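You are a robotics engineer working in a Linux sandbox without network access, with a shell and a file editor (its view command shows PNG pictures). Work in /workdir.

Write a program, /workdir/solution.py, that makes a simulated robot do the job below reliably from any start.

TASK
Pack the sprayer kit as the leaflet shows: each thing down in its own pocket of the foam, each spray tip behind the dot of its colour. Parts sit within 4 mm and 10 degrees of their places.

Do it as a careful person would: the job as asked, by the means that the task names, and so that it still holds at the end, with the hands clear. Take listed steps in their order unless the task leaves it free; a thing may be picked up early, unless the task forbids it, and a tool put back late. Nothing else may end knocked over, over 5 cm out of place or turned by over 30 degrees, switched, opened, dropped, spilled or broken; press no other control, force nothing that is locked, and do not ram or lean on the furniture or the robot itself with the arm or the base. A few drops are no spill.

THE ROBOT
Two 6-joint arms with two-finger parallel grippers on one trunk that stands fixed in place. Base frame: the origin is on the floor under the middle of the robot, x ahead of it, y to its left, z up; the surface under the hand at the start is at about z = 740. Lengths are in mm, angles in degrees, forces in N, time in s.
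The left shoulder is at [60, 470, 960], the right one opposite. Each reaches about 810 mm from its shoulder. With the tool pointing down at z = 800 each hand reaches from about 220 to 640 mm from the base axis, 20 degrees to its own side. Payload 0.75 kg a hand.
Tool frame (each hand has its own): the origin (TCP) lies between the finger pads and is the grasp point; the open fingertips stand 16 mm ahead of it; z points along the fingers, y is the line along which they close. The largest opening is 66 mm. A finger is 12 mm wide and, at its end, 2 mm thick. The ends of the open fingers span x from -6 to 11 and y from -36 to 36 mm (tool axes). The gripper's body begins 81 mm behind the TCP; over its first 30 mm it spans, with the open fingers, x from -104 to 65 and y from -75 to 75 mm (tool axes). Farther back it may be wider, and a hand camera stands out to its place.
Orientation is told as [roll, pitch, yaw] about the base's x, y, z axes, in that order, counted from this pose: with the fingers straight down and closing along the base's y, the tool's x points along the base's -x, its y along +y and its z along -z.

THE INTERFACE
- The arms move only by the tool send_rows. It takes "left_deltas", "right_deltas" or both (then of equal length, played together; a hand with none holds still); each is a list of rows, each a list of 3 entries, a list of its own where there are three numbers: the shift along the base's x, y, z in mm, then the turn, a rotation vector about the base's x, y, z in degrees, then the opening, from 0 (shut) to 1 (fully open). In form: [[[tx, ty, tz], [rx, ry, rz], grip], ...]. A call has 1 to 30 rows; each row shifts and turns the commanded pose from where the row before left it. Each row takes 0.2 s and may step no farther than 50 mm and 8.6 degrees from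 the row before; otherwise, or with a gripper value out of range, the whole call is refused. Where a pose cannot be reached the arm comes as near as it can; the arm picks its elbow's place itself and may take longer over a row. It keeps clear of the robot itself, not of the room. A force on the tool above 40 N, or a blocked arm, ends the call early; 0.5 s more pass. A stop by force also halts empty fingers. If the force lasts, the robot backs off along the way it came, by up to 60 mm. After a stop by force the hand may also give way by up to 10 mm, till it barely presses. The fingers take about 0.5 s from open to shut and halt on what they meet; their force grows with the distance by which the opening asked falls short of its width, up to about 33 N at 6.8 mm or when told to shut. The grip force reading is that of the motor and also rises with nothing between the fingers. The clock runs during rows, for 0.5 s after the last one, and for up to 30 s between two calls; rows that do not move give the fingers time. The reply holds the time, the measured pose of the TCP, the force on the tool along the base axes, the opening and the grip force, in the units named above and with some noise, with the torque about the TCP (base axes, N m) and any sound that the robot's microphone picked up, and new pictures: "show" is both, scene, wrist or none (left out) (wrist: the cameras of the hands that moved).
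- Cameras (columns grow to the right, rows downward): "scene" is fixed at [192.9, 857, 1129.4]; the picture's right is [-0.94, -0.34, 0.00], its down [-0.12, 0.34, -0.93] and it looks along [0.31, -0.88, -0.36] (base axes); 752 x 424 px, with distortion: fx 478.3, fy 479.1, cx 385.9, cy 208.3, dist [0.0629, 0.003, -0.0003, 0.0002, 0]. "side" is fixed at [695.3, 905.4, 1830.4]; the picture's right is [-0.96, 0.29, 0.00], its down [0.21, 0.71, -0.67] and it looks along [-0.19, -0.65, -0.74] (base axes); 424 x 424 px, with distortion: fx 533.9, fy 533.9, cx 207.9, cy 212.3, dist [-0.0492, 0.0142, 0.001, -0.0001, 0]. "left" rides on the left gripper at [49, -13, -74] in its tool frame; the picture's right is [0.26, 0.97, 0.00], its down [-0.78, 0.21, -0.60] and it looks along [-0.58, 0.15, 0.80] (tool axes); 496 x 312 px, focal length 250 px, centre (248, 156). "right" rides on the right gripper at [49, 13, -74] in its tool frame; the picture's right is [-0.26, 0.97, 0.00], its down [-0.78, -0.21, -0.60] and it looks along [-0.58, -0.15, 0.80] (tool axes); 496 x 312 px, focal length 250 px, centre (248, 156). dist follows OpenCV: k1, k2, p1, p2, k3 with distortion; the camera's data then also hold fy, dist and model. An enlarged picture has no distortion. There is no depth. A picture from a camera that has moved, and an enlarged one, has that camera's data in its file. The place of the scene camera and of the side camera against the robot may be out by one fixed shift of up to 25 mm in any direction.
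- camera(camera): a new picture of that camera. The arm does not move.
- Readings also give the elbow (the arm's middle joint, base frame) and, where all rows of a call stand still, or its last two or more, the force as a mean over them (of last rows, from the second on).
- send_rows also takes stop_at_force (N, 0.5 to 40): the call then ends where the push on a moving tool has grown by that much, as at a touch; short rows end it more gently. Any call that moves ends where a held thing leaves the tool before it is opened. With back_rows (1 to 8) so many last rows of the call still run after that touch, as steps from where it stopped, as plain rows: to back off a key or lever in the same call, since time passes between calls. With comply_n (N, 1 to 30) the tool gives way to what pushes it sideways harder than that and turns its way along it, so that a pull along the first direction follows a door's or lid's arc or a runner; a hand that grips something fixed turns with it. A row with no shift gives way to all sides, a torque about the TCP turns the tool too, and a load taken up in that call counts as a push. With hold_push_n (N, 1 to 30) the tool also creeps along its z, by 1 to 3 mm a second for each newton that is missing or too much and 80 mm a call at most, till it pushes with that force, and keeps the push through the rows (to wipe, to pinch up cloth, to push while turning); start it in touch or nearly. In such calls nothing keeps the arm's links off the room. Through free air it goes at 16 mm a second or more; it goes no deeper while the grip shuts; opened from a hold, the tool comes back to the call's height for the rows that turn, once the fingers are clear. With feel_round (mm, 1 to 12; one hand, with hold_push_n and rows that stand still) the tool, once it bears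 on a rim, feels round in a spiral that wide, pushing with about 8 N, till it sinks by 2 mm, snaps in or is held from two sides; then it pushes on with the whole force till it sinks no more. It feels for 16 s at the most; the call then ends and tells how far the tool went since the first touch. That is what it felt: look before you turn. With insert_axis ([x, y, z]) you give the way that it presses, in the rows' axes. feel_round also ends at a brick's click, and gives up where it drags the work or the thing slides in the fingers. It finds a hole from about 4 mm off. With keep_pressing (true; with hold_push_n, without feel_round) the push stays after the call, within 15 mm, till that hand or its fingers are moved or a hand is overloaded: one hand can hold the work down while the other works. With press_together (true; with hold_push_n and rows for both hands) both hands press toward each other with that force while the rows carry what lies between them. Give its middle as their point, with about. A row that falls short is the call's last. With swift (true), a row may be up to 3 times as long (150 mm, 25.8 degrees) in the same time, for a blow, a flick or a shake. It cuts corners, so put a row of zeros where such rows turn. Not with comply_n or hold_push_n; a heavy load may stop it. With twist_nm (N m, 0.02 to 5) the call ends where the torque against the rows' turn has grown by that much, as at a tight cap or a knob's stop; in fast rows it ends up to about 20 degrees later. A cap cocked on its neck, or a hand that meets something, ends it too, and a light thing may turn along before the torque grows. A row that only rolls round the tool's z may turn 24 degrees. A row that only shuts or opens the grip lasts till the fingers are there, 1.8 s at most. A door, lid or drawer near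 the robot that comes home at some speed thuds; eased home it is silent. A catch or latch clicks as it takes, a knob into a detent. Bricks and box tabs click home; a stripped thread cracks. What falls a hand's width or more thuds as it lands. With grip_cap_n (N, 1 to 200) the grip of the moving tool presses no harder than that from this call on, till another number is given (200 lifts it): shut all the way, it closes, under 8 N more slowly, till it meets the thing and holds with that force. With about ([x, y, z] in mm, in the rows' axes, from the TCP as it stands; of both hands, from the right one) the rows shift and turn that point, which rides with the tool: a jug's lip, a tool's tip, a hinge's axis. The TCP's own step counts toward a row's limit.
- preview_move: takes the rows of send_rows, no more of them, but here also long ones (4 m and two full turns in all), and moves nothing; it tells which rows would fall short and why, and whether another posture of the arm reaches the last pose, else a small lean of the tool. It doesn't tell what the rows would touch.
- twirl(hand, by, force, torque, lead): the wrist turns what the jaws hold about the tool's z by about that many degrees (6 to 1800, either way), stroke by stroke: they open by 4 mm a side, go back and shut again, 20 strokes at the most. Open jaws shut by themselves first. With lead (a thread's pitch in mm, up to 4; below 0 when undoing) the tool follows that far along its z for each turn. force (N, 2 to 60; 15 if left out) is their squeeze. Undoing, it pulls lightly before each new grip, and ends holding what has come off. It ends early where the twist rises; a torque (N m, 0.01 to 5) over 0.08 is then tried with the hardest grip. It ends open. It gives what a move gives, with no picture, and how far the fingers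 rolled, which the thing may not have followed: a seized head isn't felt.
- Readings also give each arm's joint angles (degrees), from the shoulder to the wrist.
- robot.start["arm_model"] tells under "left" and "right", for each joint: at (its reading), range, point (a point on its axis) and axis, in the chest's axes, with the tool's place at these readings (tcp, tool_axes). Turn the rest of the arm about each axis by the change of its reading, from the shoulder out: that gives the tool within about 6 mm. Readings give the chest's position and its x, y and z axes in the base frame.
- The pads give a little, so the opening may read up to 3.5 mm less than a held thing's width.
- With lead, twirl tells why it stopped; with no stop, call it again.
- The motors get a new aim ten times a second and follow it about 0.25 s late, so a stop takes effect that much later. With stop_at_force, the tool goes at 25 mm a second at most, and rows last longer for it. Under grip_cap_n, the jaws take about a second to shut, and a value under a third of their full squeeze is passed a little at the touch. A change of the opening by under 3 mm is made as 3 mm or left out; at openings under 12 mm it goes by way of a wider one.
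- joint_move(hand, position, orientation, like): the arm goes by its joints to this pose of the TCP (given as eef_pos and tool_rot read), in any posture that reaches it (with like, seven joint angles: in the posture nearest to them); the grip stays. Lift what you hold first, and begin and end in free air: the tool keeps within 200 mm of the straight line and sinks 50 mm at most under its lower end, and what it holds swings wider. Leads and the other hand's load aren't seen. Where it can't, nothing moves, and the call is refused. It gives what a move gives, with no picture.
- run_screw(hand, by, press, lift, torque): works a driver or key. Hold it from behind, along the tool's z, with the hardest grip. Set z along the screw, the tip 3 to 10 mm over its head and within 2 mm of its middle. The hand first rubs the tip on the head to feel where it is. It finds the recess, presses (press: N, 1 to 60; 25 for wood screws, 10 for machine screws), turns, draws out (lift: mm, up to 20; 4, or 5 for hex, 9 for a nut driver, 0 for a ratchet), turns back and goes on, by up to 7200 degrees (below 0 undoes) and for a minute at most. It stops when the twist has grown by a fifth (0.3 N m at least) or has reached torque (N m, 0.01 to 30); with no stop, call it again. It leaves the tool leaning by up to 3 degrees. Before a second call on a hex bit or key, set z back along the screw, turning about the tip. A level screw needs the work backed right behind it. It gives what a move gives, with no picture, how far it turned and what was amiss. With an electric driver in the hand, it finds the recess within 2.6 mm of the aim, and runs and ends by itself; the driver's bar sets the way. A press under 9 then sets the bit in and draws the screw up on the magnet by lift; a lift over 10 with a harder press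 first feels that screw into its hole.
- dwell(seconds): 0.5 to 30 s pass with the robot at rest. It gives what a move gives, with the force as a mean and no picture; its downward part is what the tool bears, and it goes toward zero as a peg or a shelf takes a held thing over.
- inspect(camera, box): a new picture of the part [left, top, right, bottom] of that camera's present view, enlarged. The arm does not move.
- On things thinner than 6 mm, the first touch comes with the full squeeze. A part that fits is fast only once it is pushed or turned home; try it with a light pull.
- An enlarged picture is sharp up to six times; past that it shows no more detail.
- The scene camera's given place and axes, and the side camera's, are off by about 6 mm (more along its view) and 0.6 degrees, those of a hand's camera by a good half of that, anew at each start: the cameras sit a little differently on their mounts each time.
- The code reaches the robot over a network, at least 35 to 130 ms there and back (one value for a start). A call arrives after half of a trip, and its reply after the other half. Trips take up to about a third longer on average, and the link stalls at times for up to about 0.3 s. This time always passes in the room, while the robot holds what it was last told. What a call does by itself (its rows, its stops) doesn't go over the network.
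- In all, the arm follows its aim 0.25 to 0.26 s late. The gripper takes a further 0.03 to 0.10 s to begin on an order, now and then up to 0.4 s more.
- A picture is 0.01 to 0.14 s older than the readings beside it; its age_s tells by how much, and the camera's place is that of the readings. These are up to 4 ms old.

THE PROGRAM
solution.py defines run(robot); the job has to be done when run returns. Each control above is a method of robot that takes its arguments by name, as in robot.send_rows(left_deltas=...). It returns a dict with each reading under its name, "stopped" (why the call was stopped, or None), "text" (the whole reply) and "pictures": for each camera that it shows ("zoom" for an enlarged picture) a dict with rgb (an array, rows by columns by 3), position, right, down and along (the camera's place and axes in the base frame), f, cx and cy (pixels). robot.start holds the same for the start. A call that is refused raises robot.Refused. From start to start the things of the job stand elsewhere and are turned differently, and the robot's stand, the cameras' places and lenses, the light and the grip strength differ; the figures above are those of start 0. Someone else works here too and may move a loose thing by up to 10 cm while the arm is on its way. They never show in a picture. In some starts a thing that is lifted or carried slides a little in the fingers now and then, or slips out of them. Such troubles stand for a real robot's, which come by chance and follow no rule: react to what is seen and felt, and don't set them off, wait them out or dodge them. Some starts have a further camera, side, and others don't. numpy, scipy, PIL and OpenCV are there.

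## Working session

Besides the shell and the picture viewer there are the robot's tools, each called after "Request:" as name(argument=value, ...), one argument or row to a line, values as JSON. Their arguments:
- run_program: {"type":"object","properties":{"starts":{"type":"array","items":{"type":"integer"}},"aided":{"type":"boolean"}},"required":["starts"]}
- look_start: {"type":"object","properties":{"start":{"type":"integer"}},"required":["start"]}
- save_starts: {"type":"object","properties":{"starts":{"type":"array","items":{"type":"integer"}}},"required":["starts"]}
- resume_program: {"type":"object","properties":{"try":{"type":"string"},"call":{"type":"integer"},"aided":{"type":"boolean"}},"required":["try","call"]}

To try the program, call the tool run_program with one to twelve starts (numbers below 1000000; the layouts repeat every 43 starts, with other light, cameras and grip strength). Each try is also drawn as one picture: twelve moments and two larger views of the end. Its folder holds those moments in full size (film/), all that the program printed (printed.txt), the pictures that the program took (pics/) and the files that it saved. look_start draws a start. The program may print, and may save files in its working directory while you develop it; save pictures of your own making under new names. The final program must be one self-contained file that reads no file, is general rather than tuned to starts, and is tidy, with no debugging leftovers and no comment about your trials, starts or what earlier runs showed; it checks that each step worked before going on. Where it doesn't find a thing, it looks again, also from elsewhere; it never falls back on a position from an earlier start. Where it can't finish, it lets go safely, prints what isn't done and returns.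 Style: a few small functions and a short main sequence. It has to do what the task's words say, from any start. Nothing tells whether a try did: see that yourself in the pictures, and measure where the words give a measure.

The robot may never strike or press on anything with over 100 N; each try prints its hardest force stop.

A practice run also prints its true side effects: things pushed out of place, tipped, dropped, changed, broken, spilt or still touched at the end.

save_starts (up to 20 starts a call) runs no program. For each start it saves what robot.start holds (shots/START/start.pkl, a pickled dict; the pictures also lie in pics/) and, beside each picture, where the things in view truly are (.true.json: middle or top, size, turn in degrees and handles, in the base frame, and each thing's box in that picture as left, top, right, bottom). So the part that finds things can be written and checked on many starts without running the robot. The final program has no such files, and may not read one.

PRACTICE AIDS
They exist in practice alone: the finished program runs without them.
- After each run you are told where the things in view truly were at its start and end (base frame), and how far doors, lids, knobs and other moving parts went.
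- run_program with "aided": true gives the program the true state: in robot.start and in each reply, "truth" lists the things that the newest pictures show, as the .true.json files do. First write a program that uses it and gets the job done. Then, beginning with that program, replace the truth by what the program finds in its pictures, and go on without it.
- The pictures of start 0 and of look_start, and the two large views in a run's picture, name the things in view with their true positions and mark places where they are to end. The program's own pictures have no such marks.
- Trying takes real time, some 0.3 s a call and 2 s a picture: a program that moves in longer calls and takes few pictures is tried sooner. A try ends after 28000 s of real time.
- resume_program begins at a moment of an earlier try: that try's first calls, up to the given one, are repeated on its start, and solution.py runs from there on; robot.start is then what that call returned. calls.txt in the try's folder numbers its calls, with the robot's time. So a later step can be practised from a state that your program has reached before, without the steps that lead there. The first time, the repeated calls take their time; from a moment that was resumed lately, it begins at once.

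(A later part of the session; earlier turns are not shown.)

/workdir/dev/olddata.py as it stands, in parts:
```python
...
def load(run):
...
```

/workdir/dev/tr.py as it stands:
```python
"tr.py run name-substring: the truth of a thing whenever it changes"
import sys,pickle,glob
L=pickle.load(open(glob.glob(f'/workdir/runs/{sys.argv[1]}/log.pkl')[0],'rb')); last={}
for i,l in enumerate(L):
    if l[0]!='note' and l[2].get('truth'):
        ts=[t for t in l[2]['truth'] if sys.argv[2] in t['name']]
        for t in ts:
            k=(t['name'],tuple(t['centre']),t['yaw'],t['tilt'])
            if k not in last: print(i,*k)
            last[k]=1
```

View /workdir/runs/028_start9/film.png

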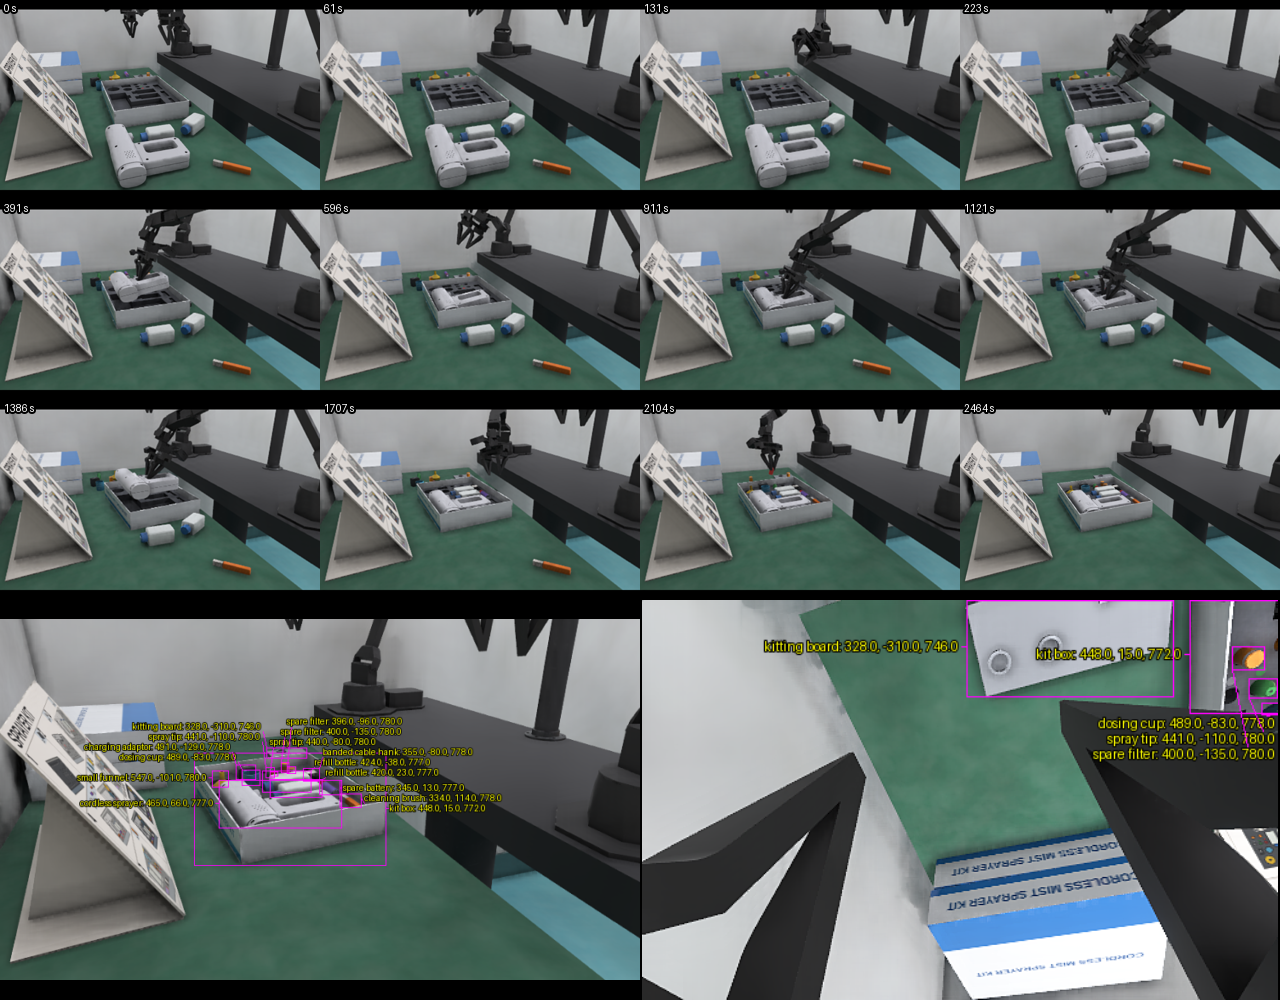

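```bash
cd /workdir && grep -v '^     ' runs/028_start9/say.txt | cut -c1-150 | head -120; python3 dev/tr.py 028_start9 sprayer | tail -50
```

```text
24 rms 1.0 box [437.1  -1.6] -89.34940279284199
  find board 0.86 (array([ 321.3, -309.8,  744. ]), 0) [0.86, 0.86, 0.14, 0.14, 0.13, 0.13]
  find sprayer 0.59 (array([514.6, 356.3, 764.2]), 3) [0.59, 0.02, 0.01, 0.01, 0.01, 0.01]
  find bottle 0.88 (array([335.4, 275.4, 762.2]), 0) [0.88, 0.81, 0.17, 0.15, 0.07, 0.07]
  find bottle 0.81 (array([462.8, 302.4, 762.2]), 0) [0.81, 0.15, 0.06, 0.06, 0.05, 0.05]
  find brush 0.56 (array([330.6, 487.4, 748.1]), 0) [0.56, 0.23, 0.19, 0.19, 0.15, 0.15]
  find cable hank 0.64 (array([260.4,  59.6, 749.1]), 0) [0.64, 0.64, 0.08, 0.08, 0.06, 0.06]
  find battery 0.74 (array([ 405.5, -459.4,  749. ]), 0) [0.74, 0.49, 0.02, 0.01, 0.0, 0.0]
  find funnel 0.93 (array([ 475.7, -413.2,  762. ]), 0) [0.93, 0.93, 0.28, 0.25, 0.18, 0.16]
  find adaptor 0.61 (array([ 591.6, -321.3,  761. ]), 0) [0.61, 0.61, 0.14, 0.08, 0.05, 0.03]
  find cup 0.58 (array([ 573.7, -247.6,  761. ]), 0) [0.58, 0.58, 0.14, 0.1, 0.02, 0.01]
  find filter 0.68 (array([ 308.1, -334.7,  764. ]), 0) [0.68, 0.68, 0.66, 0.65, 0.08, 0.08]
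  find filter 0.69 (array([ 509.1, -348.6,  756. ]), 0) [0.69, 0.69, 0.66, 0.65, 0.08, 0.08]
  find grey tip 0.38 (array([867.3, 190. , 755.4]), 0) [0.38, 0.37, 0.36, 0.35, 0.35, 0.34]
  find green tip 0.39 (array([ 560.6, -447.8,  755.3]), 0) [0.39, 0.39, 0.38, 0.38, 0.22, 0.21]
  find red tip 0.62 (array([ 504.5, -275.8,  755.3]), 0) [0.62, 0.62, 0.62, 0.62, 0.61, 0.61]
sprayer left cost 6 total 6 lean 18 
  close q 0.86 n 238 [ 0.1 -0.   1.  -0.1  0.1 -0.   0.7]
  close q 0.85 n 187 [-0.1  0.3  0.2  0.2 -0.3 -0.1  0.4]
  grip 14.5/14.3 q 0.79 n 73 [-0.2  0.1 -0.   0.1  0.   0.6  0.7] [-1.3 -0.6  0.4]
  held q 0.80 n 74 | q 0.82 n 75 [-0.  -0.1  0.1 -0.1  0.   0.1  0.6]
  held q 0.79 n 73 | q 0.79 n 73 [-0.3  0.1  1.   0.6  0.2  0.2  0.7]
  box  q 1.00 n 171 [-0.7 -0.4 -0.   0.  -0.   0.  -0. ]
  held q 0.77 n 71 | q 0.83 n 76 [-0.2  0.1  0.9  0.4  0.   0.1  0.7]
  box  q 0.97 n 99 [ 0.2  0.3 -0.   0.  -0.  -0.   0. ]
  held q 0.51 n 47 | q 0.85 n 74 [ 1.5  0.3  0.5  1.1 -8.8  0.3  0.6]
  tries 1 spare 1.0
  box  q 0.93 n 858 [ 0.1 -0.2  0.  -0.   0.1  0.1 -0. ]
  box  q 0.93 n 890 [ 0.4 -0.2  0.   0.  -0.1 -0.1 -0.1]
  box  q 0.92 n 588 [-0.6  0.4  0.1 -0.1 -0.1  0.  -0. ]
  check sprayer q 0.88 n 601 [-0.   0.7  9.   0.1  6.9 -0.6  0.1]
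  box  q 0.97 n 902 [-0.4 -0.1  0.1  0.  -0.1  0.  -0. ]
  box  q 0.95 n 932 [-0.1 -0.  -0.1 -0.1 -0.   0.  -0. ]
  box  q 0.96 n 996 [0. 0. 0. 0. 0. 0. 0.]
  box  q 0.86 n 955 [ 0.6 -0.1  0.  -0.  -0.  -0.  -0.1]
  box  q 0.97 n 1125 [-0.6  0.5  0.  -0.1 -0.   0.1 -0. ]
  check sprayer q 0.92 n 1164 [ 0.   0.7  9.  -0.   7.1 -0.6  0.1]
sprayer left cost 4 total 4 lean 18 
  close q 0.90 n 177 [ 0.4  0.1  0.1  0.1  0.2 -0.1  0.2]
  close q 0.90 n 111 [-0.2  0.1 -0.1 -0.  -0.3 -0.1  0.1]
  grip 14.5/14.3 q 0.91 n 31 [-0.1  0.4 -0.1  0.   0.1  0.5 -0. ] [-0.4  0.  -0.2]
  held q 0.68 n 61 | q 0.72 n 65 [-0.3 -0.   0.6 -0.3 -0.6  0.1  0.5]
  held q 0.76 n 68 | q 0.71 n 65 [-0.5  0.1  1.  -0.1 -0.4  0.1  0.7]
  box  q 0.99 n 144 [-1.5 -2.3  0.  -0.1 -0.   0.4 -0. ]
  held q 0.68 n 61 | q 0.76 n 70 [-0.6  0.3  1.6  0.3 -0.6  0.1  0.6]
  box  q 1.00 n 76 [-0.6  0.1 -0.   0.  -0.   0.   0. ]
  held q 0.50 n 45 | q 0.74 n 67 [ 0.6 -0.3  0.4 -0.4 -3.7  0.4  0.2]
  tries 1 spare 0.6
  box  q 0.95 n 815 [ 0.2 -0.5  0.1 -0.   0.   0.1 -0. ]
  box  q 0.93 n 902 [ 0.   0.4 -0.   0.  -0.1 -0.1 -0.1]
  box  q 0.95 n 615 [-0.6 -0.2  0.1 -0.  -0.1  0.  -0. ]
  check sprayer q 0.90 n 620 [ 0.4 -0.5  9.  -0.   7.  -0.6  0.2]
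  box  q 0.96 n 907 [-0.4  0.1  0.1  0.  -0.1 -0.  -0. ]
  box  q 0.96 n 919 [-0.   0.1 -0.  -0.   0.   0.  -0.1]
  box  q 0.98 n 844 [ 0.  -0.2  0.1  0.   0.1  0.1 -0. ]
  box  q 0.86 n 955 [ 0.7  0.2  0.  -0.1 -0.  -0.1 -0.1]
  box  q 0.97 n 1127 [-0.6  0.9  0.  -0.1 -0.   0.1 -0. ]
  check sprayer q 0.92 n 1129 [ 0.4 -0.5  8.9 -0.1  7.2 -0.6  0.2]
sprayer left cost 4 total 4 lean 18 
  close q 0.89 n 171 [-0.2  0.4 -0.1 -0.   0.1 -0.   0.2]
  close q 0.89 n 110 [ 0.  -0.4 -0.1  0.  -0.2 -0.1  0.1]
  grip 14.5/14.3 q 0.94 n 33 [-0.4  0.2 -0.1  0.1  0.1  0.6 -0. ] [-0.   0.2  0.2]
  held q 0.75 n 68 | q 0.72 n 65 [-0.3 -0.   0.6 -0.3 -0.5  0.2  0.5]
  held q 0.73 n 66 | q 0.71 n 65 [-0.5  0.1  1.2  0.  -0.4  0.3  0.6]
  box  q 0.99 n 146 [-0.5 -1.6  0.  -0.1 -0.1  0.3 -0. ]
  held q 0.69 n 63 | q 0.71 n 65 [-0.4  0.1  1.2 -0.1 -0.5  0.2  0.6]
  box  q 0.99 n 75 [-0.4 -0.3 -0.   0.1  0.   0.   0. ]
  held q 0.54 n 50 | q 0.78 n 73 [ 0.9  0.8  2.4  1.9 -9.7  0.9  1. ]
  tries 1 spare 0.6
  box  q 0.95 n 853 [ 0.  -0.1  0.1 -0.  -0.   0.  -0. ]
  box  q 0.93 n 905 [ 0.2  0.2 -0.   0.  -0.1 -0.1 -0.1]
  box  q 0.97 n 621 [-0.4  0.3  0.1 -0.  -0.1 -0.  -0.1]
  check sprayer q 0.90 n 596 [ 0.  -0.6  8.7 -0.1  6.8 -0.5  0.2]
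  box  q 0.97 n 899 [-0.8 -0.2  0.1  0.  -0.2 -0.  -0. ]
  box  q 0.96 n 937 [ 0.2 -0.  -0.   0.   0.1  0.  -0.1]
  box  q 0.98 n 831 [ 0.1  0.   0.1 -0.   0.1  0.1 -0. ]
  box  q 0.87 n 956 [ 0.6 -0.4  0.  -0.1 -0.  -0.1 -0. ]
  box  q 0.97 n 1130 [-0.4  0.8  0.  -0.1  0.   0.1 -0. ]
  check sprayer q 0.91 n 1102 [ 0.  -0.6  9.  -0.1  7.2 -0.5  0.2]
sprayer left cost 4 total 4 lean 18 
  close q 0.89 n 173 [ 0.2  0.   0.1 -0.   0.1 -0.1  0.2]
  close q 0.89 n 109 [-0.2  0.2 -0.2  0.  -0.2 -0.   0.1]
  grip 14.5/14.3 q 0.94 n 32 [-0.4  0.7 -0.   0.1  0.2  0.5  0. ] [0.2 0.8 1.1]
  held q 0.66 n 60 | q 0.73 n 66 [-0.2 -0.1  0.1 -0.5 -0.6  0.1  0.4]
  held q 0.74 n 67 | q 0.70 n 64 [-0.5  0.1  1.   0.1 -0.4  0.3  0.7]
  box  q 0.98 n 135 [-0.8 -1.5  0.  -0.1 -0.1  0.3 -0. ]
  held q 0.73 n 66 | q 0.71 n 65 [-0.4  0.1  0.8 -0.1 -0.5  0.2  0.7]
  box  q 1.00 n 74 [-0.1 -0.3  0.  -0.  -0.   0.   0. ]
  held q 0.62 n 56 | q 0.74 n 68 [ 0.1 -0.   2.3  0.4 -2.6  1.   0.5]
  tries 1 spare 1.1
  box  q 0.93 n 846 [ 0.  -0.2  0.1  0.  -0.   0.1  0. ]
  box  q 0.91 n 891 [-0.3  0.2  0.   0.  -0.1 -0.  -0. ]
  box  q 0.98 n 622 [-0.5 -0.1  0.1  0.1 -0.1 -0.  -0. ]
  check sprayer q 0.91 n 599 [ 0.8  0.5  8.8 -0.2  7.  -0.1  0.2]
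  box  q 0.98 n 927 [-0.5 -0.1  0.1  0.  -0.2 -0.  -0. ]
  box  q 0.95 n 909 [ 0.1 -0.1 -0.  -0.   0.   0.1 -0. ]
  box  q 0.97 n 815 [ 0.1 -0.   0.   0.   0.1  0.  -0. ]
  box  q 0.86 n 989 [ 0.9 -0.1  0.  -0.  -0.  -0.1 -0. ]
  box  q 0.95 n 1107 [-0.5  0.7  0.  -0.1  0.   0.1 -0. ]
  check sprayer q 0.91 n 1097 [ 0.7  0.4  9.  -0.2  7.1 -0.1  0.1]
sprayer left cost 4 total 4 lean 18 
  close q 0.89 n 174 [ 0.2  0.  -0.1  0.   0.2 -0.1  0.2]
  close q 0.89 n 107 [-0.1  0.2 -0.3 -0.  -0.3 -0.   0.1]
  grip 14.5/14.3 q 0.97 n 32 [0.  0.1 0.  0.1 0.2 0.3 0.1] [-1.1 -0.2  1.3]
  held q 0.66 n 58 | q 0.68 n 59 [-0.1 -0.1 -0.1 -0.8 -0.9  0.   0.2]
  held q 0.70 n 62 | q 0.75 n 67 [-0.5  0.2  1.2  0.1 -0.6  0.2  0.6]
  box  q 0.99 n 138 [-1.3 -1.   0.  -0.1 -0.   0.2 -0. ]
  held q 0.64 n 56 | q 0.80 n 70 [-0.5  0.3  1.2  0.2 -0.7  0.1  0.6]
  box  q 0.99 n 76 [-0.1 -0.2 -0.   0.   0.   0.   0. ]
  held q 0.59 n 53 | q 0.74 n 66 [ 1.  -0.2  0.7  0.4 -2.4  0.2  0.5]
  tries 1 spare 2.1
  box  q 0.92 n 795 [-0.1 -1.   0.  -0.   0.1  0.2 -0. ]
  box  q 0.91 n 893 [ 0.4  0.4  0.   0.  -0.1 -0.1 -0.1]
  box  q 0.99 n 608 [-0.6 -0.3  0.   0.  -0.1  0.  -0. ]
  check sprayer q 0.91 n 619 [ 0.2  0.8  8.8 -0.3  7.1 -0.1  0.2]
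  box  q 0.97 n 866 [-0.4 -0.3  0.1  0.1 -0.1  0.   0. ]
  box  q 0.87 n 991 [ 0.1 -0.7  0.  -0.  -0.  -0.  -0. ]
  box  q 0.97 n 1129 [-0.4  1.  -0.  -0.   0.   0.2 -0. ]
  box  q 0.97 n 819 [-0.1  0.   0.  -0.   0.1 -0.  -0. ]
  box  q 0.93 n 953 [ 0.2 -0.   0.1 -0.  -0.  -0.   0. ]
1120 cordless sprayer (437.0, 62.0, 831.0) -85.0 1
1121 cordless sprayer (434.0, 65.0, 819.0) -84.0 1
1126 cordless sprayer (434.0, 65.0, 812.0) -84.0 1
1127 cordless sprayer (434.0, 64.0, 810.0) -84.0 1
1128 cordless sprayer (434.0, 64.0, 808.0) -84.0 1
1129 cordless sprayer (434.0, 64.0, 806.0) -84.0 1
1130 cordless sprayer (434.0, 64.0, 803.0) -84.0 1
1131 cordless sprayer (435.0, 64.0, 801.0) -84.0 1
1132 cordless sprayer (435.0, 64.0, 799.0) -84.0 1
1133 cordless sprayer (435.0, 64.0, 797.0) -84.0 1
1134 cordless sprayer (435.0, 63.0, 796.0) -84.0 1
1135 cordless sprayer (435.0, 63.0, 795.0) -84.0 1
1136 cordless sprayer (435.0, 63.0, 794.0) -84.0 2
1137 cordless sprayer (435.0, 63.0, 793.0) -84.0 3
1138 cordless sprayer (435.0, 63.0, 791.0) -85.0 4
1139 cordless sprayer (435.0, 63.0, 791.0) -84.0 4
1140 cordless sprayer (436.0, 64.0, 789.0) -84.0 5
1142 cordless sprayer (436.0, 64.0, 787.0) -84.0 6
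1143 cordless sprayer (436.0, 65.0, 786.0) -84.0 7
1144 cordless sprayer (436.0, 65.0, 785.0) -84.0 7
1194 cordless sprayer (434.0, 66.0, 858.0) -84.0 8
1197 cordless sprayer (435.0, 63.0, 862.0) -85.0 1
1201 cordless sprayer (433.0, 63.0, 830.0) -84.0 1
1202 cordless sprayer (432.0, 63.0, 822.0) -84.0 1
1203 cordless sprayer (432.0, 66.0, 820.0) -84.0 1
1207 cordless sprayer (432.0, 67.0, 811.0) -84.0 1
1208 cordless sprayer (432.0, 66.0, 808.0) -84.0 1
1209 cordless sprayer (431.0, 66.0, 806.0) -84.0 1
1210 cordless sprayer (432.0, 66.0, 803.0) -84.0 1
1211 cordless sprayer (432.0, 66.0, 802.0) -84.0 1
1212 cordless sprayer (431.0, 66.0, 798.0) -84.0 1
1213 cordless sprayer (431.0, 66.0, 796.0) -84.0 1
1214 cordless sprayer (432.0, 66.0, 795.0) -84.0 1
1215 cordless sprayer (432.0, 66.0, 793.0) -84.0 2
1216 cordless sprayer (432.0, 66.0, 791.0) -84.0 4
1217 cordless sprayer (433.0, 66.0, 790.0) -84.0 4
1218 cordless sprayer (433.0, 66.0, 789.0) -84.0 5
1219 cordless sprayer (434.0, 66.0, 788.0) -84.0 6
1220 cordless sprayer (434.0, 65.0, 786.0) -84.0 7
1221 cordless sprayer (434.0, 65.0, 785.0) -84.0 7
1222 cordless sprayer (434.0, 64.0, 785.0) -84.0 7
1271 cordless sprayer (435.0, 66.0, 785.0) -85.0 7
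1276 cordless sprayer (434.0, 68.0, 785.0) -85.0 7
1351 cordless sprayer (437.0, 67.0, 785.0) -85.0 7
1352 cordless sprayer (455.0, 67.0, 785.0) -85.0 7
1353 cordless sprayer (471.0, 68.0, 785.0) -85.0 7
1355 cordless sprayer (472.0, 69.0, 785.0) -85.0 7
1452 cordless sprayer (471.0, 69.0, 785.0) -85.0 7
1454 cordless sprayer (467.0, 67.0, 777.0) -84.0 0
1731 cordless sprayer (465.0, 66.0, 777.0) -84.0 0
```

```bash
cd /workdir && cat > tmp/r1.py <<'EOF'
"r1.py run name: truth of a thing in the box frame whenever it changes"
import sys,pickle,glob,numpy as np
L=pickle.load(open(glob.glob(f'/workdir/runs/{sys.argv[1]}*/log.pkl')[0],'rb')); last=None; box=None
for i,l in enumerate(L):
    if l[0]!='note' and l[2].get('truth'):
        for t in l[2]['truth']:
            if t['name']=='kit box': box=t
        for t in l[2]['truth']:
            if sys.argv[2] in t['name'] and box:
                a=np.radians(box['yaw']); d=np.array(t['centre'])-box['centre']
                k=(round(d[0]*np.cos(a)+d[1]*np.sin(a),1),round(-d[0]*np.sin(a)+d[1]*np.cos(a),1),t['centre'][2],(t['yaw']-box['yaw']+180)%360-180,t['tilt'],tuple(box['centre'][:2]),box['yaw'])
                if k!=last and abs(k[0])<180 and abs(k[1])<135: print(i,*k)
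                last=k
EOF
python3 tmp/r1.py 028_start9 sprayer | awk 'NR<32 || NR>150' | cut -c1-80; grep -n '^     ' runs/028_start9/say.txt | head -4 | cut -c1-400; grep -c 'sprayer left cost' runs/028_start9/say.txt; grep -n -B3 -A12 'cable hank right cost 620' runs/028_start9/say.txt | cut -c1-150; grep -n 'check sprayer' runs/028_start9/say.txt | tail -4
```

```text
129 -49.6 20.9 866.0 -1.0 0 (445.0, -2.0) -89.0
133 -47.6 20.8 822.0 -1.0 1 (445.0, -2.0) -89.0
134 -49.7 19.9 822.0 -1.0 1 (445.0, -2.0) -89.0
138 -50.6 21.9 814.0 -1.0 0 (445.0, -2.0) -89.0
139 -49.6 21.9 811.0 -1.0 0 (445.0, -2.0) -89.0
140 -50.6 20.9 809.0 -1.0 0 (445.0, -2.0) -89.0
141 -50.6 20.9 807.0 -1.0 0 (445.0, -2.0) -89.0
142 -50.6 20.9 804.0 -1.0 0 (445.0, -2.0) -89.0
143 -50.6 20.9 802.0 -1.0 0 (445.0, -2.0) -89.0
144 -49.6 20.9 801.0 -1.0 0 (445.0, -2.0) -89.0
145 -49.6 20.9 799.0 -1.0 0 (445.0, -2.0) -89.0
146 -49.6 20.9 798.0 -1.0 0 (445.0, -2.0) -89.0
147 -49.6 20.9 797.0 -1.0 0 (445.0, -2.0) -89.0
148 -48.6 20.9 795.0 -1.0 1 (445.0, -2.0) -89.0
149 -49.6 20.9 793.0 -1.0 2 (445.0, -2.0) -89.0
150 -49.6 20.9 792.0 -2.0 3 (445.0, -2.0) -89.0
151 -49.6 20.9 791.0 -1.0 4 (445.0, -2.0) -89.0
152 -49.6 20.9 790.0 -1.0 4 (445.0, -2.0) -89.0
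153 -49.6 21.9 789.0 -1.0 5 (445.0, -2.0) -89.0
154 -49.6 21.9 788.0 -1.0 6 (445.0, -2.0) -89.0
155 -50.6 22.9 786.0 -1.0 7 (444.0, -2.0) -89.0
156 -50.6 22.9 785.0 -1.0 7 (444.0, -2.0) -89.0
205 -49.6 22.9 785.0 -1.0 7 (444.0, -2.0) -89.0
208 -50.6 20.9 856.0 -1.0 9 (442.0, -1.0) -89.0
211 -46.6 23.8 862.0 -1.0 1 (442.0, -1.0) -89.0
215 -49.6 20.9 828.0 0.0 1 (442.0, -1.0) -89.0
216 -46.6 21.8 824.0 0.0 1 (442.0, -1.0) -89.0
217 -49.6 20.9 822.0 0.0 1 (442.0, -1.0) -89.0
221 -49.6 21.9 814.0 0.0 0 (442.0, -1.0) -89.0
222 -48.6 22.9 813.0 0.0 1 (442.0, -1.0) -89.0
223 -48.6 21.9 810.0 -1.0 1 (442.0, -1.0) -89.0
613 -49.0 20.6 809.0 0.0 1 (433.0, 5.0) -87.0
614 -49.0 20.6 807.0 -1.0 1 (433.0, 5.0) -87.0
615 -49.0 20.6 806.0 -1.0 1 (433.0, 5.0) -87.0
616 -49.0 20.6 804.0 -1.0 1 (433.0, 5.0) -87.0
617 -50.0 19.6 801.0 -1.0 1 (433.0, 5.0) -87.0
618 -50.0 19.6 798.0 -1.0 1 (433.0, 5.0) -87.0
619 -51.0 19.7 796.0 -1.0 1 (433.0, 5.0) -87.0
620 -50.0 19.6 795.0 -1.0 1 (433.0, 5.0) -87.0
621 -50.0 19.6 793.0 -1.0 3 (433.0, 5.0) -87.0
622 -51.0 20.7 791.0 -1.0 4 (433.0, 5.0) -87.0
623 -51.0 20.7 790.0 -1.0 4 (433.0, 5.0) -87.0
624 -49.9 21.6 789.0 -1.0 5 (433.0, 5.0) -87.0
625 -50.9 21.7 789.0 -1.0 5 (433.0, 5.0) -87.0
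626 -49.9 21.6 788.0 -1.0 6 (433.0, 5.0) -87.0
627 -49.9 22.6 786.0 -1.0 7 (433.0, 5.0) -87.0
628 -49.9 22.6 785.0 -1.0 7 (433.0, 5.0) -87.0
678 -51.9 21.7 857.0 -1.0 8 (431.0, 6.0) -87.0
681 -45.8 23.4 854.0 -1.0 6 (431.0, 6.0) -87.0
685 -46.0 19.4 821.0 -1.0 5 (431.0, 6.0) -87.0
686 -48.1 18.5 813.0 -1.0 6 (431.0, 6.0) -87.0
690 -48.0 19.5 805.0 -1.0 6 (431.0, 6.0) -87.0
691 -47.0 20.5 804.0 -1.0 5 (431.0, 6.0) -87.0
693 -47.0 20.5 802.0 -1.0 5 (431.0, 6.0) -87.0
694 -47.0 20.5 801.0 -1.0 5 (431.0, 6.0) -87.0
695 -47.0 19.5 799.0 -1.0 5 (431.0, 6.0) -87.0
696 -48.0 19.5 799.0 -1.0 5 (431.0, 6.0) -87.0
697 -47.0 19.5 799.0 -1.0 5 (431.0, 6.0) -87.0
698 -47.0 19.5 798.0 -1.0 4 (431.0, 6.0) -87.0
700 -47.0 19.5 798.0 -1.0 3 (431.0, 6.0) -87.0
701 -46.0 20.4 797.0 -1.0 3 (431.0, 6.0) -87.0
702 -45.9 21.4 797.0 -1.0 3 (430.0, 6.0) -87.0
704 -50.0 19.6 807.0 -1.0 2 (430.0, 6.0) -87.0
705 -49.0 19.6 806.0 -1.0 2 (430.0, 6.0) -87.0
706 -49.0 19.6 808.0 -1.0 2 (430.0, 6.0) -87.0
707 -49.0 19.6 809.0 -1.0 2 (430.0, 6.0) -87.0
710 -44.9 21.4 811.0 -1.0 3 (430.0, 6.0) -87.0
711 -44.9 22.4 811.0 -1.0 3 (430.0, 6.0) -87.0
712 -45.9 21.4 809.0 -1.0 3 (430.0, 6.0) -87.0
713 -45.9 21.4 808.0 -1.0 3 (430.0, 6.0) -87.0
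714 -45.9 21.4 807.0 -1.0 3 (430.0, 6.0) -87.0
715 -45.9 21.4 805.0 -1.0 3 (430.0, 6.0) -87.0
716 -45.9 21.4 803.0 -1.0 3 (430.0, 6.0) -87.0
717 -46.9 21.5 801.0 -1.0 3 (430.0, 6.0) -87.0
718 -46.9 21.5 799.0 -1.0 3 (430.0, 6.0) -87.0
719 -46.9 22.5 798.0 -1.0 3 (430.0, 6.0) -87.0
721 -46.9 22.5 797.0 -1.0 3 (430.0, 6.0) -87.0
722 -45.9 22.4 797.0 -1.0 3 (430.0, 6.0) -87.0
726 -50.1 18.6 807.0 -1.0 2 (430.0, 6.0) -87.0
727 -49.0 20.6 812.0 0.0 2 (430.0, 6.0) -87.0
728 -47.0 20.5 813.0 -1.0 2 (430.0, 6.0) -87.0
732 -51.9 21.7 813.0 1.0 0 (430.0, 6.0) -87.0
733 -50.9 21.7 813.0 1.0 1 (430.0, 6.0) -87.0
734 -50.9 22.7 812.0 1.0 1 (430.0, 6.0) -87.0
735 -51.9 21.7 811.0 1.0 1 (430.0, 6.0) -87.0
737 -51.0 20.7 810.0 1.0 1 (430.0, 6.0) -87.0
738 -49.9 21.6 809.0 1.0 1 (430.0, 6.0) -87.0
739 -51.0 20.7 807.0 1.0 1 (430.0, 6.0) -87.0
740 -51.0 20.7 805.0 1.0 1 (430.0, 6.0) -87.0
741 -51.0 20.7 804.0 1.0 1 (430.0, 6.0) -87.0
742 -51.0 20.7 802.0 1.0 1 (430.0, 6.0) -87.0
743 -52.0 20.7 799.0 1.0 1 (430.0, 6.0) -87.0
744 -51.0 20.7 798.0 1.0 1 (430.0, 6.0) -87.0
745 -51.0 20.7 796.0 0.0 1 (430.0, 6.0) -87.0
746 -51.0 20.7 795.0 0.0 1 (430.0, 6.0) -87.0
747 -51.0 20.7 794.0 0.0 2 (430.0, 6.0) -87.0
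748 -50.0 20.6 792.0 0.0 3 (430.0, 6.0) -87.0
749 -50.0 20.6 791.0 0.0 4 (430.0, 6.0) -87.0
750 -50.9 21.7 789.0 0.0 5 (430.0, 6.0) -87.0
752 -50.9 21.7 788.0 0.0 5 (430.0, 6.0) -87.0
753 -51.9 22.7 787.0 0.0 6 (430.0, 6.0) -87.0
756 -51.9 22.7 787.0 0.0 7 (430.0, 6.0) -87.0
757 -51.9 22.7 785.0 1.0 7 (430.0, 6.0) -87.0
795 -50.5 23.6 785.0 0.0 7 (430.0, 7.0) -86.0
798 -51.5 22.7 856.0 0.0 9 (427.0, 9.0) -86.0
801 -45.3 26.2 861.0 -1.0 1 (427.0, 9.0) -86.0
805 -48.6 22.4 831.0 0.0 1 (427.0, 9.0) -86.0
806 -50.7 20.6 821.0 0.0 1 (427.0, 9.0) -86.0
810 -49.7 20.5 813.0 0.0 1 (427.0, 9.0) -86.0
811 -49.7 20.5 808.0 0.0 1 (427.0, 9.0) -86.0
812 -49.6 21.5 807.0 0.0 1 (427.0, 9.0) -86.0
813 -49.7 20.5 805.0 0.0 1 (427.0, 9.0) -86.0
814 -48.6 21.4 804.0 0.0 1 (427.0, 9.0) -86.0
815 -49.7 20.5 802.0 0.0 1 (427.0, 9.0) -86.0
816 -49.6 21.5 800.0 0.0 1 (427.0, 9.0) -86.0
817 -49.6 21.5 798.0 0.0 1 (427.0, 9.0) -86.0
818 -49.6 21.5 797.0 0.0 1 (427.0, 9.0) -86.0
819 -49.6 21.5 795.0 0.0 1 (427.0, 9.0) -86.0
820 -49.6 21.5 794.0 0.0 2 (427.0, 9.0) -86.0
821 -49.6 21.5 793.0 0.0 3 (427.0, 9.0) -86.0
822 -50.6 21.6 791.0 0.0 4 (427.0, 9.0) -86.0
823 -50.6 21.6 790.0 0.0 4 (427.0, 9.0) -86.0
824 -50.6 21.6 789.0 0.0 5 (427.0, 9.0) -86.0
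825 -50.5 22.6 788.0 0.0 6 (427.0, 9.0) -86.0
826 -50.5 22.6 786.0 0.0 7 (427.0, 9.0) -86.0
827 -50.5 22.6 785.0 0.0 7 (427.0, 9.0) -86.0
874 -49.6 22.5 785.0 0.0 7 (427.0, 9.0) -86.0
877 -49.6 21.5 858.0 0.0 8 (426.0, 10.0) -86.0
880 -48.6 22.4 861.0 0.0 0 (426.0, 10.0) -86.0
884 -47.6 22.4 831.0 0.0 1 (426.0, 10.0) -86.0
885 -50.7 20.6 820.0 1.0 0 (426.0, 10.0) -86.0
889 -49.7 20.5 813.0 0.0 0 (426.0, 10.0) -86.0
890 -48.7 20.4 810.0 0.0 0 (426.0, 10.0) -86.0
891 -48.7 20.4 809.0 0.0 0 (426.0, 10.0) -86.0
892 -49.7 20.5 807.0 0.0 0 (426.0, 10.0) -86.0
893 -50.8 19.6 803.0 0.0 0 (426.0, 10.0) -86.0
894 -50.7 20.6 801.0 0.0 0 (426.0, 10.0) -86.0
895 -50.7 20.6 799.0 0.0 0 (426.0, 10.0) -86.0
896 -50.7 20.6 797.0 0.0 0 (426.0, 10.0) -86.0
897 -50.7 20.6 796.0 0.0 1 (426.0, 10.0) -86.0
898 -50.7 20.6 794.0 0.0 2 (426.0, 10.0) -86.0
899 -50.7 20.6 792.0 0.0 3 (426.0, 10.0) -86.0
900 -49.7 20.5 791.0 0.0 4 (426.0, 10.0) -86.0
901 -49.6 21.5 790.0 0.0 5 (426.0, 10.0) -86.0
902 -49.6 21.5 789.0 0.0 5 (426.0, 10.0) -86.0
903 -48.6 21.4 788.0 0.0 6 (426.0, 10.0) -86.0
904 -49.6 21.5 787.0 0.0 6 (426.0, 10.0) -86.0
905 -49.6 21.5 786.0 0.0 7 (426.0, 10.0) -86.0
906 -49.6 21.5 785.0 0.0 7 (426.0, 10.0) -86.0
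954 -51.2 22.6 858.0 -1.0 9 (424.0, 10.0) -85.0
957 -49.1 24.4 862.0 -1.0 1 (424.0, 10.0) -85.0
961 -48.2 22.3 830.0 0.0 1 (424.0, 10.0) -85.0
962 -50.4 20.5 821.0 -1.0 1 (424.0, 10.0) -85.0
963 -49.3 21.4 820.0 -1.0 1 (424.0, 10.0) -85.0
967 -50.3 21.5 812.0 -1.0 1 (424.0, 10.0) -85.0
968 -50.3 21.5 810.0 -1.0 1 (424.0, 10.0) -85.0
969 -50.3 21.5 808.0 -1.0 1 (424.0, 10.0) -85.0
970 -50.3 21.5 806.0 -1.0 1 (424.0, 10.0) -85.0
971 -50.3 21.5 804.0 -1.0 1 (424.0, 10.0) -85.0
972 -50.3 21.5 801.0 -1.0 1 (424.0, 10.0) -85.0
973 -50.3 21.5 799.0 -1.0 1 (424.0, 10.0) -85.0
974 -50.3 21.5 797.0 -1.0 1 (424.0, 10.0) -85.0
975 -50.3 21.5 796.0 -1.0 1 (424.0, 10.0) -85.0
976 -50.3 21.5 795.0 -1.0 1 (424.0, 10.0) -85.0
977 -50.3 21.5 794.0 -1.0 2 (424.0, 10.0) -85.0
978 -49.3 21.4 792.0 -1.0 3 (424.0, 10.0) -85.0
979 -49.2 22.4 791.0 -1.0 4 (424.0, 10.0) -85.0
980 -49.2 22.4 790.0 -1.0 4 (424.0, 10.0) -85.0
981 -49.2 22.4 789.0 -1.0 5 (424.0, 10.0) -85.0
982 -50.2 22.5 788.0 -1.0 5 (424.0, 10.0) -85.0
983 -50.2 22.5 787.0 -1.0 6 (424.0, 10.0) -85.0
984 -50.2 22.5 785.0 0.0 7 (424.0, 10.0) -85.0
1035 -50.2 22.5 857.0 0.0 8 (422.0, 11.0) -85.0
1038 -48.2 22.3 861.0 -1.0 1 (422.0, 11.0) -85.0
1042 -47.3 21.2 830.0 0.0 1 (422.0, 11.0) -85.0
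1043 -49.5 19.4 821.0 0.0 1 (422.0, 11.0) -85.0
1047 -51.4 20.6 813.0 0.0 1 (422.0, 11.0) -85.0
1048 -51.4 20.6 810.0 0.0 1 (422.0, 11.0) -85.0
1049 -52.5 19.6 807.0 0.0 0 (422.0, 11.0) -85.0
1050 -52.5 19.6 804.0 0.0 0 (422.0, 11.0) -85.0
1051 -52.5 19.6 801.0 0.0 0 (422.0, 11.0) -85.0
1052 -52.6 18.7 797.0 0.0 0 (422.0, 11.0) -85.0
1053 -50.4 20.5 797.0 0.0 0 (422.0, 11.0) -85.0
1054 -50.4 20.5 796.0 0.0 1 (422.0, 11.0) -85.0
1055 -50.4 20.5 794.0 0.0 2 (422.0, 11.0) -85.0
1056 -49.4 20.4 792.0 -1.0 3 (422.0, 11.0) -85.0
1057 -49.4 20.4 791.0 -1.0 4 (422.0, 11.0) -85.0
1058 -49.3 21.4 791.0 0.0 4 (422.0, 11.0) -85.0
1059 -49.3 21.4 790.0 0.0 4 (422.0, 11.0) -85.0
1060 -49.3 21.4 789.0 0.0 5 (422.0, 11.0) -85.0
1061 -49.3 21.4 787.0 0.0 6 (422.0, 11.0) -85.0
1062 -50.2 22.5 786.0 0.0 7 (421.0, 11.0) -85.0
1063 -50.2 22.5 785.0 0.0 7 (421.0, 11.0) -85.0
1113 -50.9 22.4 857.0 -1.0 9 (419.0, 12.0) -84.0
1116 -47.7 24.1 861.0 -1.0 1 (419.0, 12.0) -84.0
1120 -47.8 23.1 831.0 -1.0 1 (419.0, 12.0) -84.0
1121 -51.1 20.5 819.0 0.0 1 (419.0, 12.0) -84.0
1126 -51.1 20.5 812.0 0.0 1 (419.0, 12.0) -84.0
1127 -50.1 20.4 810.0 0.0 1 (419.0, 12.0) -84.0
1128 -50.1 20.4 808.0 0.0 1 (419.0, 12.0) -84.0
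1129 -50.1 20.4 806.0 0.0 1 (419.0, 12.0) -84.0
1130 -50.1 20.4 803.0 0.0 1 (419.0, 12.0) -84.0
1131 -50.0 21.3 801.0 0.0 1 (419.0, 12.0) -84.0
1132 -50.0 21.3 799.0 0.0 1 (419.0, 12.0) -84.0
1133 -50.0 21.3 797.0 0.0 1 (419.0, 12.0) -84.0
1134 -49.0 21.2 796.0 0.0 1 (419.0, 12.0) -84.0
1135 -49.0 21.2 795.0 0.0 1 (419.0, 12.0) -84.0
1136 -49.0 21.2 794.0 0.0 2 (419.0, 12.0) -84.0
1137 -49.0 21.2 793.0 0.0 3 (419.0, 12.0) -84.0
1138 -49.0 21.2 791.0 -1.0 4 (419.0, 12.0) -84.0
1139 -49.0 21.2 791.0 0.0 4 (419.0, 12.0) -84.0
1140 -49.9 22.3 789.0 0.0 5 (419.0, 12.0) -84.0
1142 -49.9 22.3 787.0 0.0 6 (419.0, 12.0) -84.0
1143 -50.9 22.4 786.0 0.0 7 (419.0, 12.0) -84.0
1144 -50.9 22.4 785.0 0.0 7 (419.0, 12.0) -84.0
1194 -50.9 22.4 858.0 0.0 8 (417.0, 13.0) -84.0
1197 -47.8 23.1 862.0 -1.0 1 (417.0, 13.0) -84.0
1201 -48.1 21.1 830.0 0.0 1 (417.0, 13.0) -84.0
1202 -48.2 20.1 822.0 0.0 1 (417.0, 13.0) -84.0
1203 -51.1 20.5 820.0 0.0 1 (417.0, 13.0) -84.0
1207 -52.1 20.6 811.0 0.0 1 (417.0, 13.0) -84.0
1208 -51.1 20.5 808.0 0.0 1 (417.0, 13.0) -84.0
1209 -51.2 19.5 806.0 0.0 1 (417.0, 13.0) -84.0
1210 -51.1 20.5 803.0 0.0 1 (417.0, 13.0) -84.0
1211 -51.1 20.5 802.0 0.0 1 (417.0, 13.0) -84.0
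1212 -51.2 19.5 798.0 0.0 1 (417.0, 13.0) -84.0
1213 -51.2 19.5 796.0 0.0 1 (417.0, 13.0) -84.0
1214 -51.1 20.5 795.0 0.0 1 (417.0, 13.0) -84.0
1215 -51.1 20.5 793.0 0.0 2 (417.0, 13.0) -84.0
1216 -51.1 20.5 791.0 0.0 4 (417.0, 13.0) -84.0
1217 -51.0 21.5 790.0 0.0 4 (417.0, 13.0) -84.0
1218 -51.0 21.5 789.0 0.0 5 (417.0, 13.0) -84.0
1219 -50.9 22.4 788.0 0.0 6 (417.0, 13.0) -84.0
1220 -49.9 22.3 786.0 0.0 7 (417.0, 13.0) -84.0
1221 -49.9 22.3 785.0 0.0 7 (417.0, 13.0) -84.0
1222 -48.9 22.2 785.0 0.0 7 (417.0, 13.0) -84.0
1270 -49.9 22.3 785.0 0.0 7 (417.0, 13.0) -84.0
1271 -50.8 23.4 785.0 -1.0 7 (417.0, 13.0) -84.0
1276 -49.9 22.3 785.0 -1.0 7 (417.0, 16.0) -84.0
1350 -48.8 23.2 785.0 -1.0 7 (416.0, 17.0) -84.0
1351 -49.9 22.3 785.0 -1.0 7 (420.0, 15.0) -84.0
1352 -49.9 22.3 785.0 -1.0 7 (438.0, 15.0) -84.0
1353 -49.9 22.3 785.0 -1.0 7 (454.0, 16.0) -84.0
1355 -50.8 23.4 785.0 -1.0 7 (454.0, 16.0) -84.0
1422 -50.8 23.4 785.0 -1.0 7 (454.0, 16.0) -84.0
1423 -50.8 23.4 785.0 -1.0 7 (454.0, 16.0) -84.0
1424 -50.8 23.4 785.0 -1.0 7 (454.0, 16.0) -84.0
1426 -50.8 23.4 785.0 -1.0 7 (454.0, 16.0) -84.0
1427 -50.8 23.4 785.0 -1.0 7 (454.0, 16.0) -84.0
1428 -50.8 23.4 785.0 -1.0 7 (454.0, 16.0) -84.0
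1429 -50.8 23.4 785.0 -1.0 7 (454.0, 16.0) -84.0
1430 -50.8 23.4 785.0 -1.0 7 (454.0, 16.0) -84.0
1431 -50.8 23.4 785.0 -1.0 7 (454.0, 16.0) -84.0
1433 -50.8 23.4 785.0 -1.0 7 (454.0, 16.0) -84.0
1434 -50.8 23.4 785.0 -1.0 7 (454.0, 16.0) -84.0
1436 -50.8 23.4 785.0 -1.0 7 (454.0, 16.0) -84.0
1452 -50.9 22.4 785.0 -1.0 7 (454.0, 16.0) -84.0
1454 -48.9 22.2 777.0 0.0 0 (450.0, 16.0) -84.0
1564 -48.9 22.2 777.0 0.0 0 (450.0, 16.0) -84.0
1565 -48.9 22.2 777.0 0.0 0 (450.0, 16.0) -84.0
1567 -48.9 22.2 777.0 0.0 0 (450.0, 16.0) -84.0
1568 -48.9 22.2 777.0 0.0 0 (450.0, 16.0) -84.0
1570 -48.9 22.2 777.0 0.0 0 (450.0, 16.0) -84.0
1571 -48.9 22.2 777.0 0.0 0 (450.0, 16.0) -84.0
1572 -48.9 22.2 777.0 0.0 0 (450.0, 16.0) -84.0
1573 -48.9 22.2 777.0 0.0 0 (450.0, 16.0) -84.0
1574 -48.9 22.2 777.0 0.0 0 (450.0, 16.0) -84.0
1576 -48.9 22.2 777.0 0.0 0 (450.0, 16.0) -84.0
1577 -48.9 22.2 777.0 0.0 0 (450.0, 16.0) -84.0
1579 -48.9 22.2 777.0 0.0 0 (450.0, 16.0) -84.0
1635 -48.9 22.2 777.0 0.0 0 (450.0, 16.0) -84.0
1636 -48.9 22.2 777.0 0.0 0 (450.0, 16.0) -84.0
1638 -48.9 22.2 777.0 0.0 0 (450.0, 16.0) -84.0
1639 -48.9 22.2 777.0 0.0 0 (450.0, 16.0) -84.0
1641 -48.9 22.2 777.0 0.0 0 (450.0, 16.0) -84.0
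1643 -48.9 22.2 777.0 0.0 0 (450.0, 16.0) -84.0
1648 -48.9 22.2 777.0 0.0 0 (450.0, 16.0) -84.0
1649 -48.9 22.2 777.0 0.0 0 (450.0, 16.0) -84.0
1651 -48.9 22.2 777.0 0.0 0 (450.0, 16.0) -84.0
1697 -48.9 22.2 777.0 0.0 0 (450.0, 16.0) -84.0
1698 -48.9 22.2 777.0 0.0 0 (450.0, 16.0) -84.0
1699 -48.9 22.2 777.0 0.0 0 (450.0, 16.0) -84.0
1701 -48.9 22.2 777.0 0.0 0 (450.0, 16.0) -84.0
1702 -48.9 22.2 777.0 0.0 0 (450.0, 16.0) -84.0
1703 -48.9 22.2 777.0 0.0 0 (450.0, 16.0) -84.0
1704 -48.9 22.2 777.0 0.0 0 (450.0, 16.0) -84.0
1705 -48.9 22.2 777.0 0.0 0 (450.0, 16.0) -84.0
1707 -48.9 22.2 777.0 0.0 0 (450.0, 16.0) -84.0
1708 -48.9 22.2 777.0 0.0 0 (450.0, 16.0) -84.0
1710 -48.9 22.2 777.0 0.0 0 (450.0, 16.0) -84.0
1731 -48.9 22.2 777.0 0.0 0 (448.0, 15.0) -84.0
1748 -48.9 22.2 777.0 0.0 0 (448.0, 15.0) -84.0
1750 -48.9 22.2 777.0 0.0 0 (448.0, 15.0) -84.0
1751 -48.9 22.2 777.0 0.0 0 (448.0, 15.0) -84.0
1752 -48.9 22.2 777.0 0.0 0 (448.0, 15.0) -84.0
1753 -48.9 22.2 777.0 0.0 0 (448.0, 15.0) -84.0
1755 -48.9 22.2 777.0 0.0 0 (448.0, 15.0) -84.0
1756 -48.9 22.2 777.0 0.0 0 (448.0, 15.0) -84.0
1757 -48.9 22.2 777.0 0.0 0 (448.0, 15.0) -84.0
1758 -48.9 22.2 777.0 0.0 0 (448.0, 15.0) -84.0
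1759 -48.9 22.2 777.0 0.0 0 (448.0, 15.0) -84.0
1761 -48.9 22.2 777.0 0.0 0 (448.0, 15.0) -84.0
1762 -48.9 22.2 777.0 0.0 0 (448.0, 15.0) -84.0
1764 -48.9 22.2 777.0 0.0 0 (448.0, 15.0) -84.0
1907 -48.9 22.2 777.0 0.0 0 (448.0, 15.0) -84.0
1908 -48.9 22.2 777.0 0.0 0 (448.0, 15.0) -84.0
1922 -48.9 22.2 777.0 0.0 0 (448.0, 15.0) -84.0
1923 -48.9 22.2 777.0 0.0 0 (448.0, 15.0) -84.0
1925 -48.9 22.2 777.0 0.0 0 (448.0, 15.0) -84.0
2089 -48.9 22.2 777.0 0.0 0 (448.0, 15.0) -84.0
26:     (-0.6 -0.6 -36.7)(-0.7 -0.5 -33.5)(-0.4 -0.6 -31.1)(-0.4 -0.9 -29.6)(-0.1 -0.8 -26.6)(-0.1 -0.4 -24.7)(-0.5 0.3 -23.3)(-0.2 0.2 -21.9)(-0.0 0.3 -20.3)(-0.2 0.2 -19.1)(-0.6 0.6 -17.7)(-0.3 0.4 -16.0)(-0.3 0.4 -14.5)(-0.8 0.3 -13.8)(-0.7 0.1 -12.8)(-1.5 0.3 -12.1)(-1.9 0.2 -10.3)(-2.2 -0.4 -8.5)(-2.2 -0.5 -7.5)(-2.2 -0.4 -7.6)(-2.3 -0.4 -7.4)(-2.3 -0.5 -7.3) [-2.2 -0.4 -7.3] [ 0.6  1.7 -0. ]
48:     (-1.5 0.6 -37.9)(-1.3 1.6 -35.9)(-0.4 1.3 -33.8)(-0.5 0.5 -31.7)(-0.2 -0.3 -29.7)(0.6 -0.8 -26.3)(0.4 -0.8 -24.5)(0.5 -0.5 -22.9)(0.7 -0.9 -20.7)(0.2 -0.7 -19.3)(-0.2 -0.5 -17.3)(-0.4 -0.4 -15.1)(-0.8 -0.1 -14.5)(-1.3 0.3 -13.4)(-1.6 0.5 -12.4)(-1.9 0.8 -11.6)(-2.2 0.5 -10.1)(-2.2 -0.1 -9.0)(-2.2 -0.1 -8.5)(-2.6 -0.1 -8.5)(-2.6 -0.0 -8.4) [-2.6 -0.1 -8.4] [0.7 2.  0.3]
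70:     (-0.5 0.5 -35.8)(-0.4 0.5 -32.6)(-0.2 0.5 -31.3)(-0.3 0.8 -29.3)(0.6 -0.6 -26.0)(0.8 -0.8 -23.6)(1.1 -1.1 -21.6)(1.6 -0.8 -19.5)(1.2 -0.8 -17.6)(0.6 -0.6 -17.0)(-0.7 -0.7 -15.2)(-1.7 -0.3 -13.4)(-1.9 -0.3 -12.4)(-2.3 0.2 -11.6)(-2.8 1.0 -10.4)(-2.9 0.9 -9.3)(-2.8 0.8 -8.5)(-2.7 0.8 -8.4)(-2.7 0.8 -8.3) [-2.6  0.7 -8.3] [0.5 1.8 0.1]
92:     (0.0 0.6 -36.2)(0.1 0.8 -33.3)(-0.1 0.7 -31.8)(0.4 0.2 -29.5)(0.6 -0.2 -27.6)(0.6 0.3 -25.4)(1.0 -0.0 -22.5)(0.4 0.1 -21.8)(0.6 -0.0 -18.5)(0.3 0.3 -18.1)(-0.4 -0.0 -15.9)(-0.8 0.3 -14.5)(-1.0 0.5 -13.9)(-1.5 0.8 -12.7)(-2.4 0.3 -11.0)(-2.4 -0.1 -10.5)(-2.6 -0.9 -9.1)(-2.5 -1.0 -8.2)(-2.5 -1.1 -7.7)(-2.6 -1.2 -7.7)(-2.7 -1.1 -7.6) [-2.7 -1.  -7.4] [ 0.4  1.6 -0.3]
14
348-  box  q 0.89 n 379 [ 0.  -0.1 -0.1 -0.1 -0.   0.   0. ]
349-  box  q 0.90 n 489 [-0.1  0.4 -0.  -0.  -0.  -0.1 -0.1]
350-  check bottle q 0.99 n 264 [-1.4  1.  -0.3  0.3  0.3  0.4 -0. ]
351:cable hank right cost 620 total inf lean 15 
352-drag [40.  0.  0.] left cost 2 [  -2.5 -132.5   65.5]
353-  box  q 0.97 n 169 [-0.4 -0.3 -0.1  0.1 -0.1  0.   0. ]
354-cable hank right cost 5 total 5 lean 10 
355-  close q 0.96 n 160 [-4.4  0.4 -0.2 -0.7 -0.1 -5.8  0.2]
356-  close q 0.95 n 162 [ 0.1 -0.2 -0.2 -0.1  0.1 -0.3  0.3]
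357-  grip 22.9/24.0 q 0.90 n 94 [-0.4  0.7 -0.  -0.1  0.   0.3  0.6] [-0.1  0.   1.1]
358-  held q 0.87 n 72 | q 0.91 n 85 [-0.4 -0.2  0.7  1.1  0.7  0.9  1. ]
359-  held q 0.79 n 22 | q 0.91 n 32 [  5.2   0.1 -11.6  -0.4  13.1  -0.6   0.2]
360-  box  q 0.95 n 298 [ 0.6  0.2 -0.1 -0.1 -0.  -0.  -0.1]
361-  held q 0.82 n 23 | q 0.97 n 31 [ 2.4  0.1 -4.  -0.3 -1.1  0.1  0. ]
362-  box  q 0.99 n 147 [-0.3  0.3 -0.2 -0.1 -0.1  0.1 -0.1]
363-     (0.1 0.1 -15.2)(0.0 -0.3 -12.8)(-0.2 -0.5 -11.0)(0.1 -0.3 -8.6)(-0.1 -0.3 -7.0)(-0.0 -0.3 -4.8)(-0.1 -0.2 -3.2) [-0.  -0.  -0.8] [ 0.1  0.1 -
286:  check sprayer q 0.92 n 1108 [ 0.   0.6  8.8 -0.6  7.  -0.2  0.1]
302:  check sprayer q 0.92 n 567 [-0.1  1.1  8.9 -0.9  7.1  0.1  0.2]
308:  check sprayer q 0.92 n 1126 [-0.2  1.   8.8 -0.8  7.   0.1  0.1]
534:  check sprayer q 0.93 n 662 [-0.9 -0.7  0.7 -0.2 -0.3 -0.1  0.1]
```

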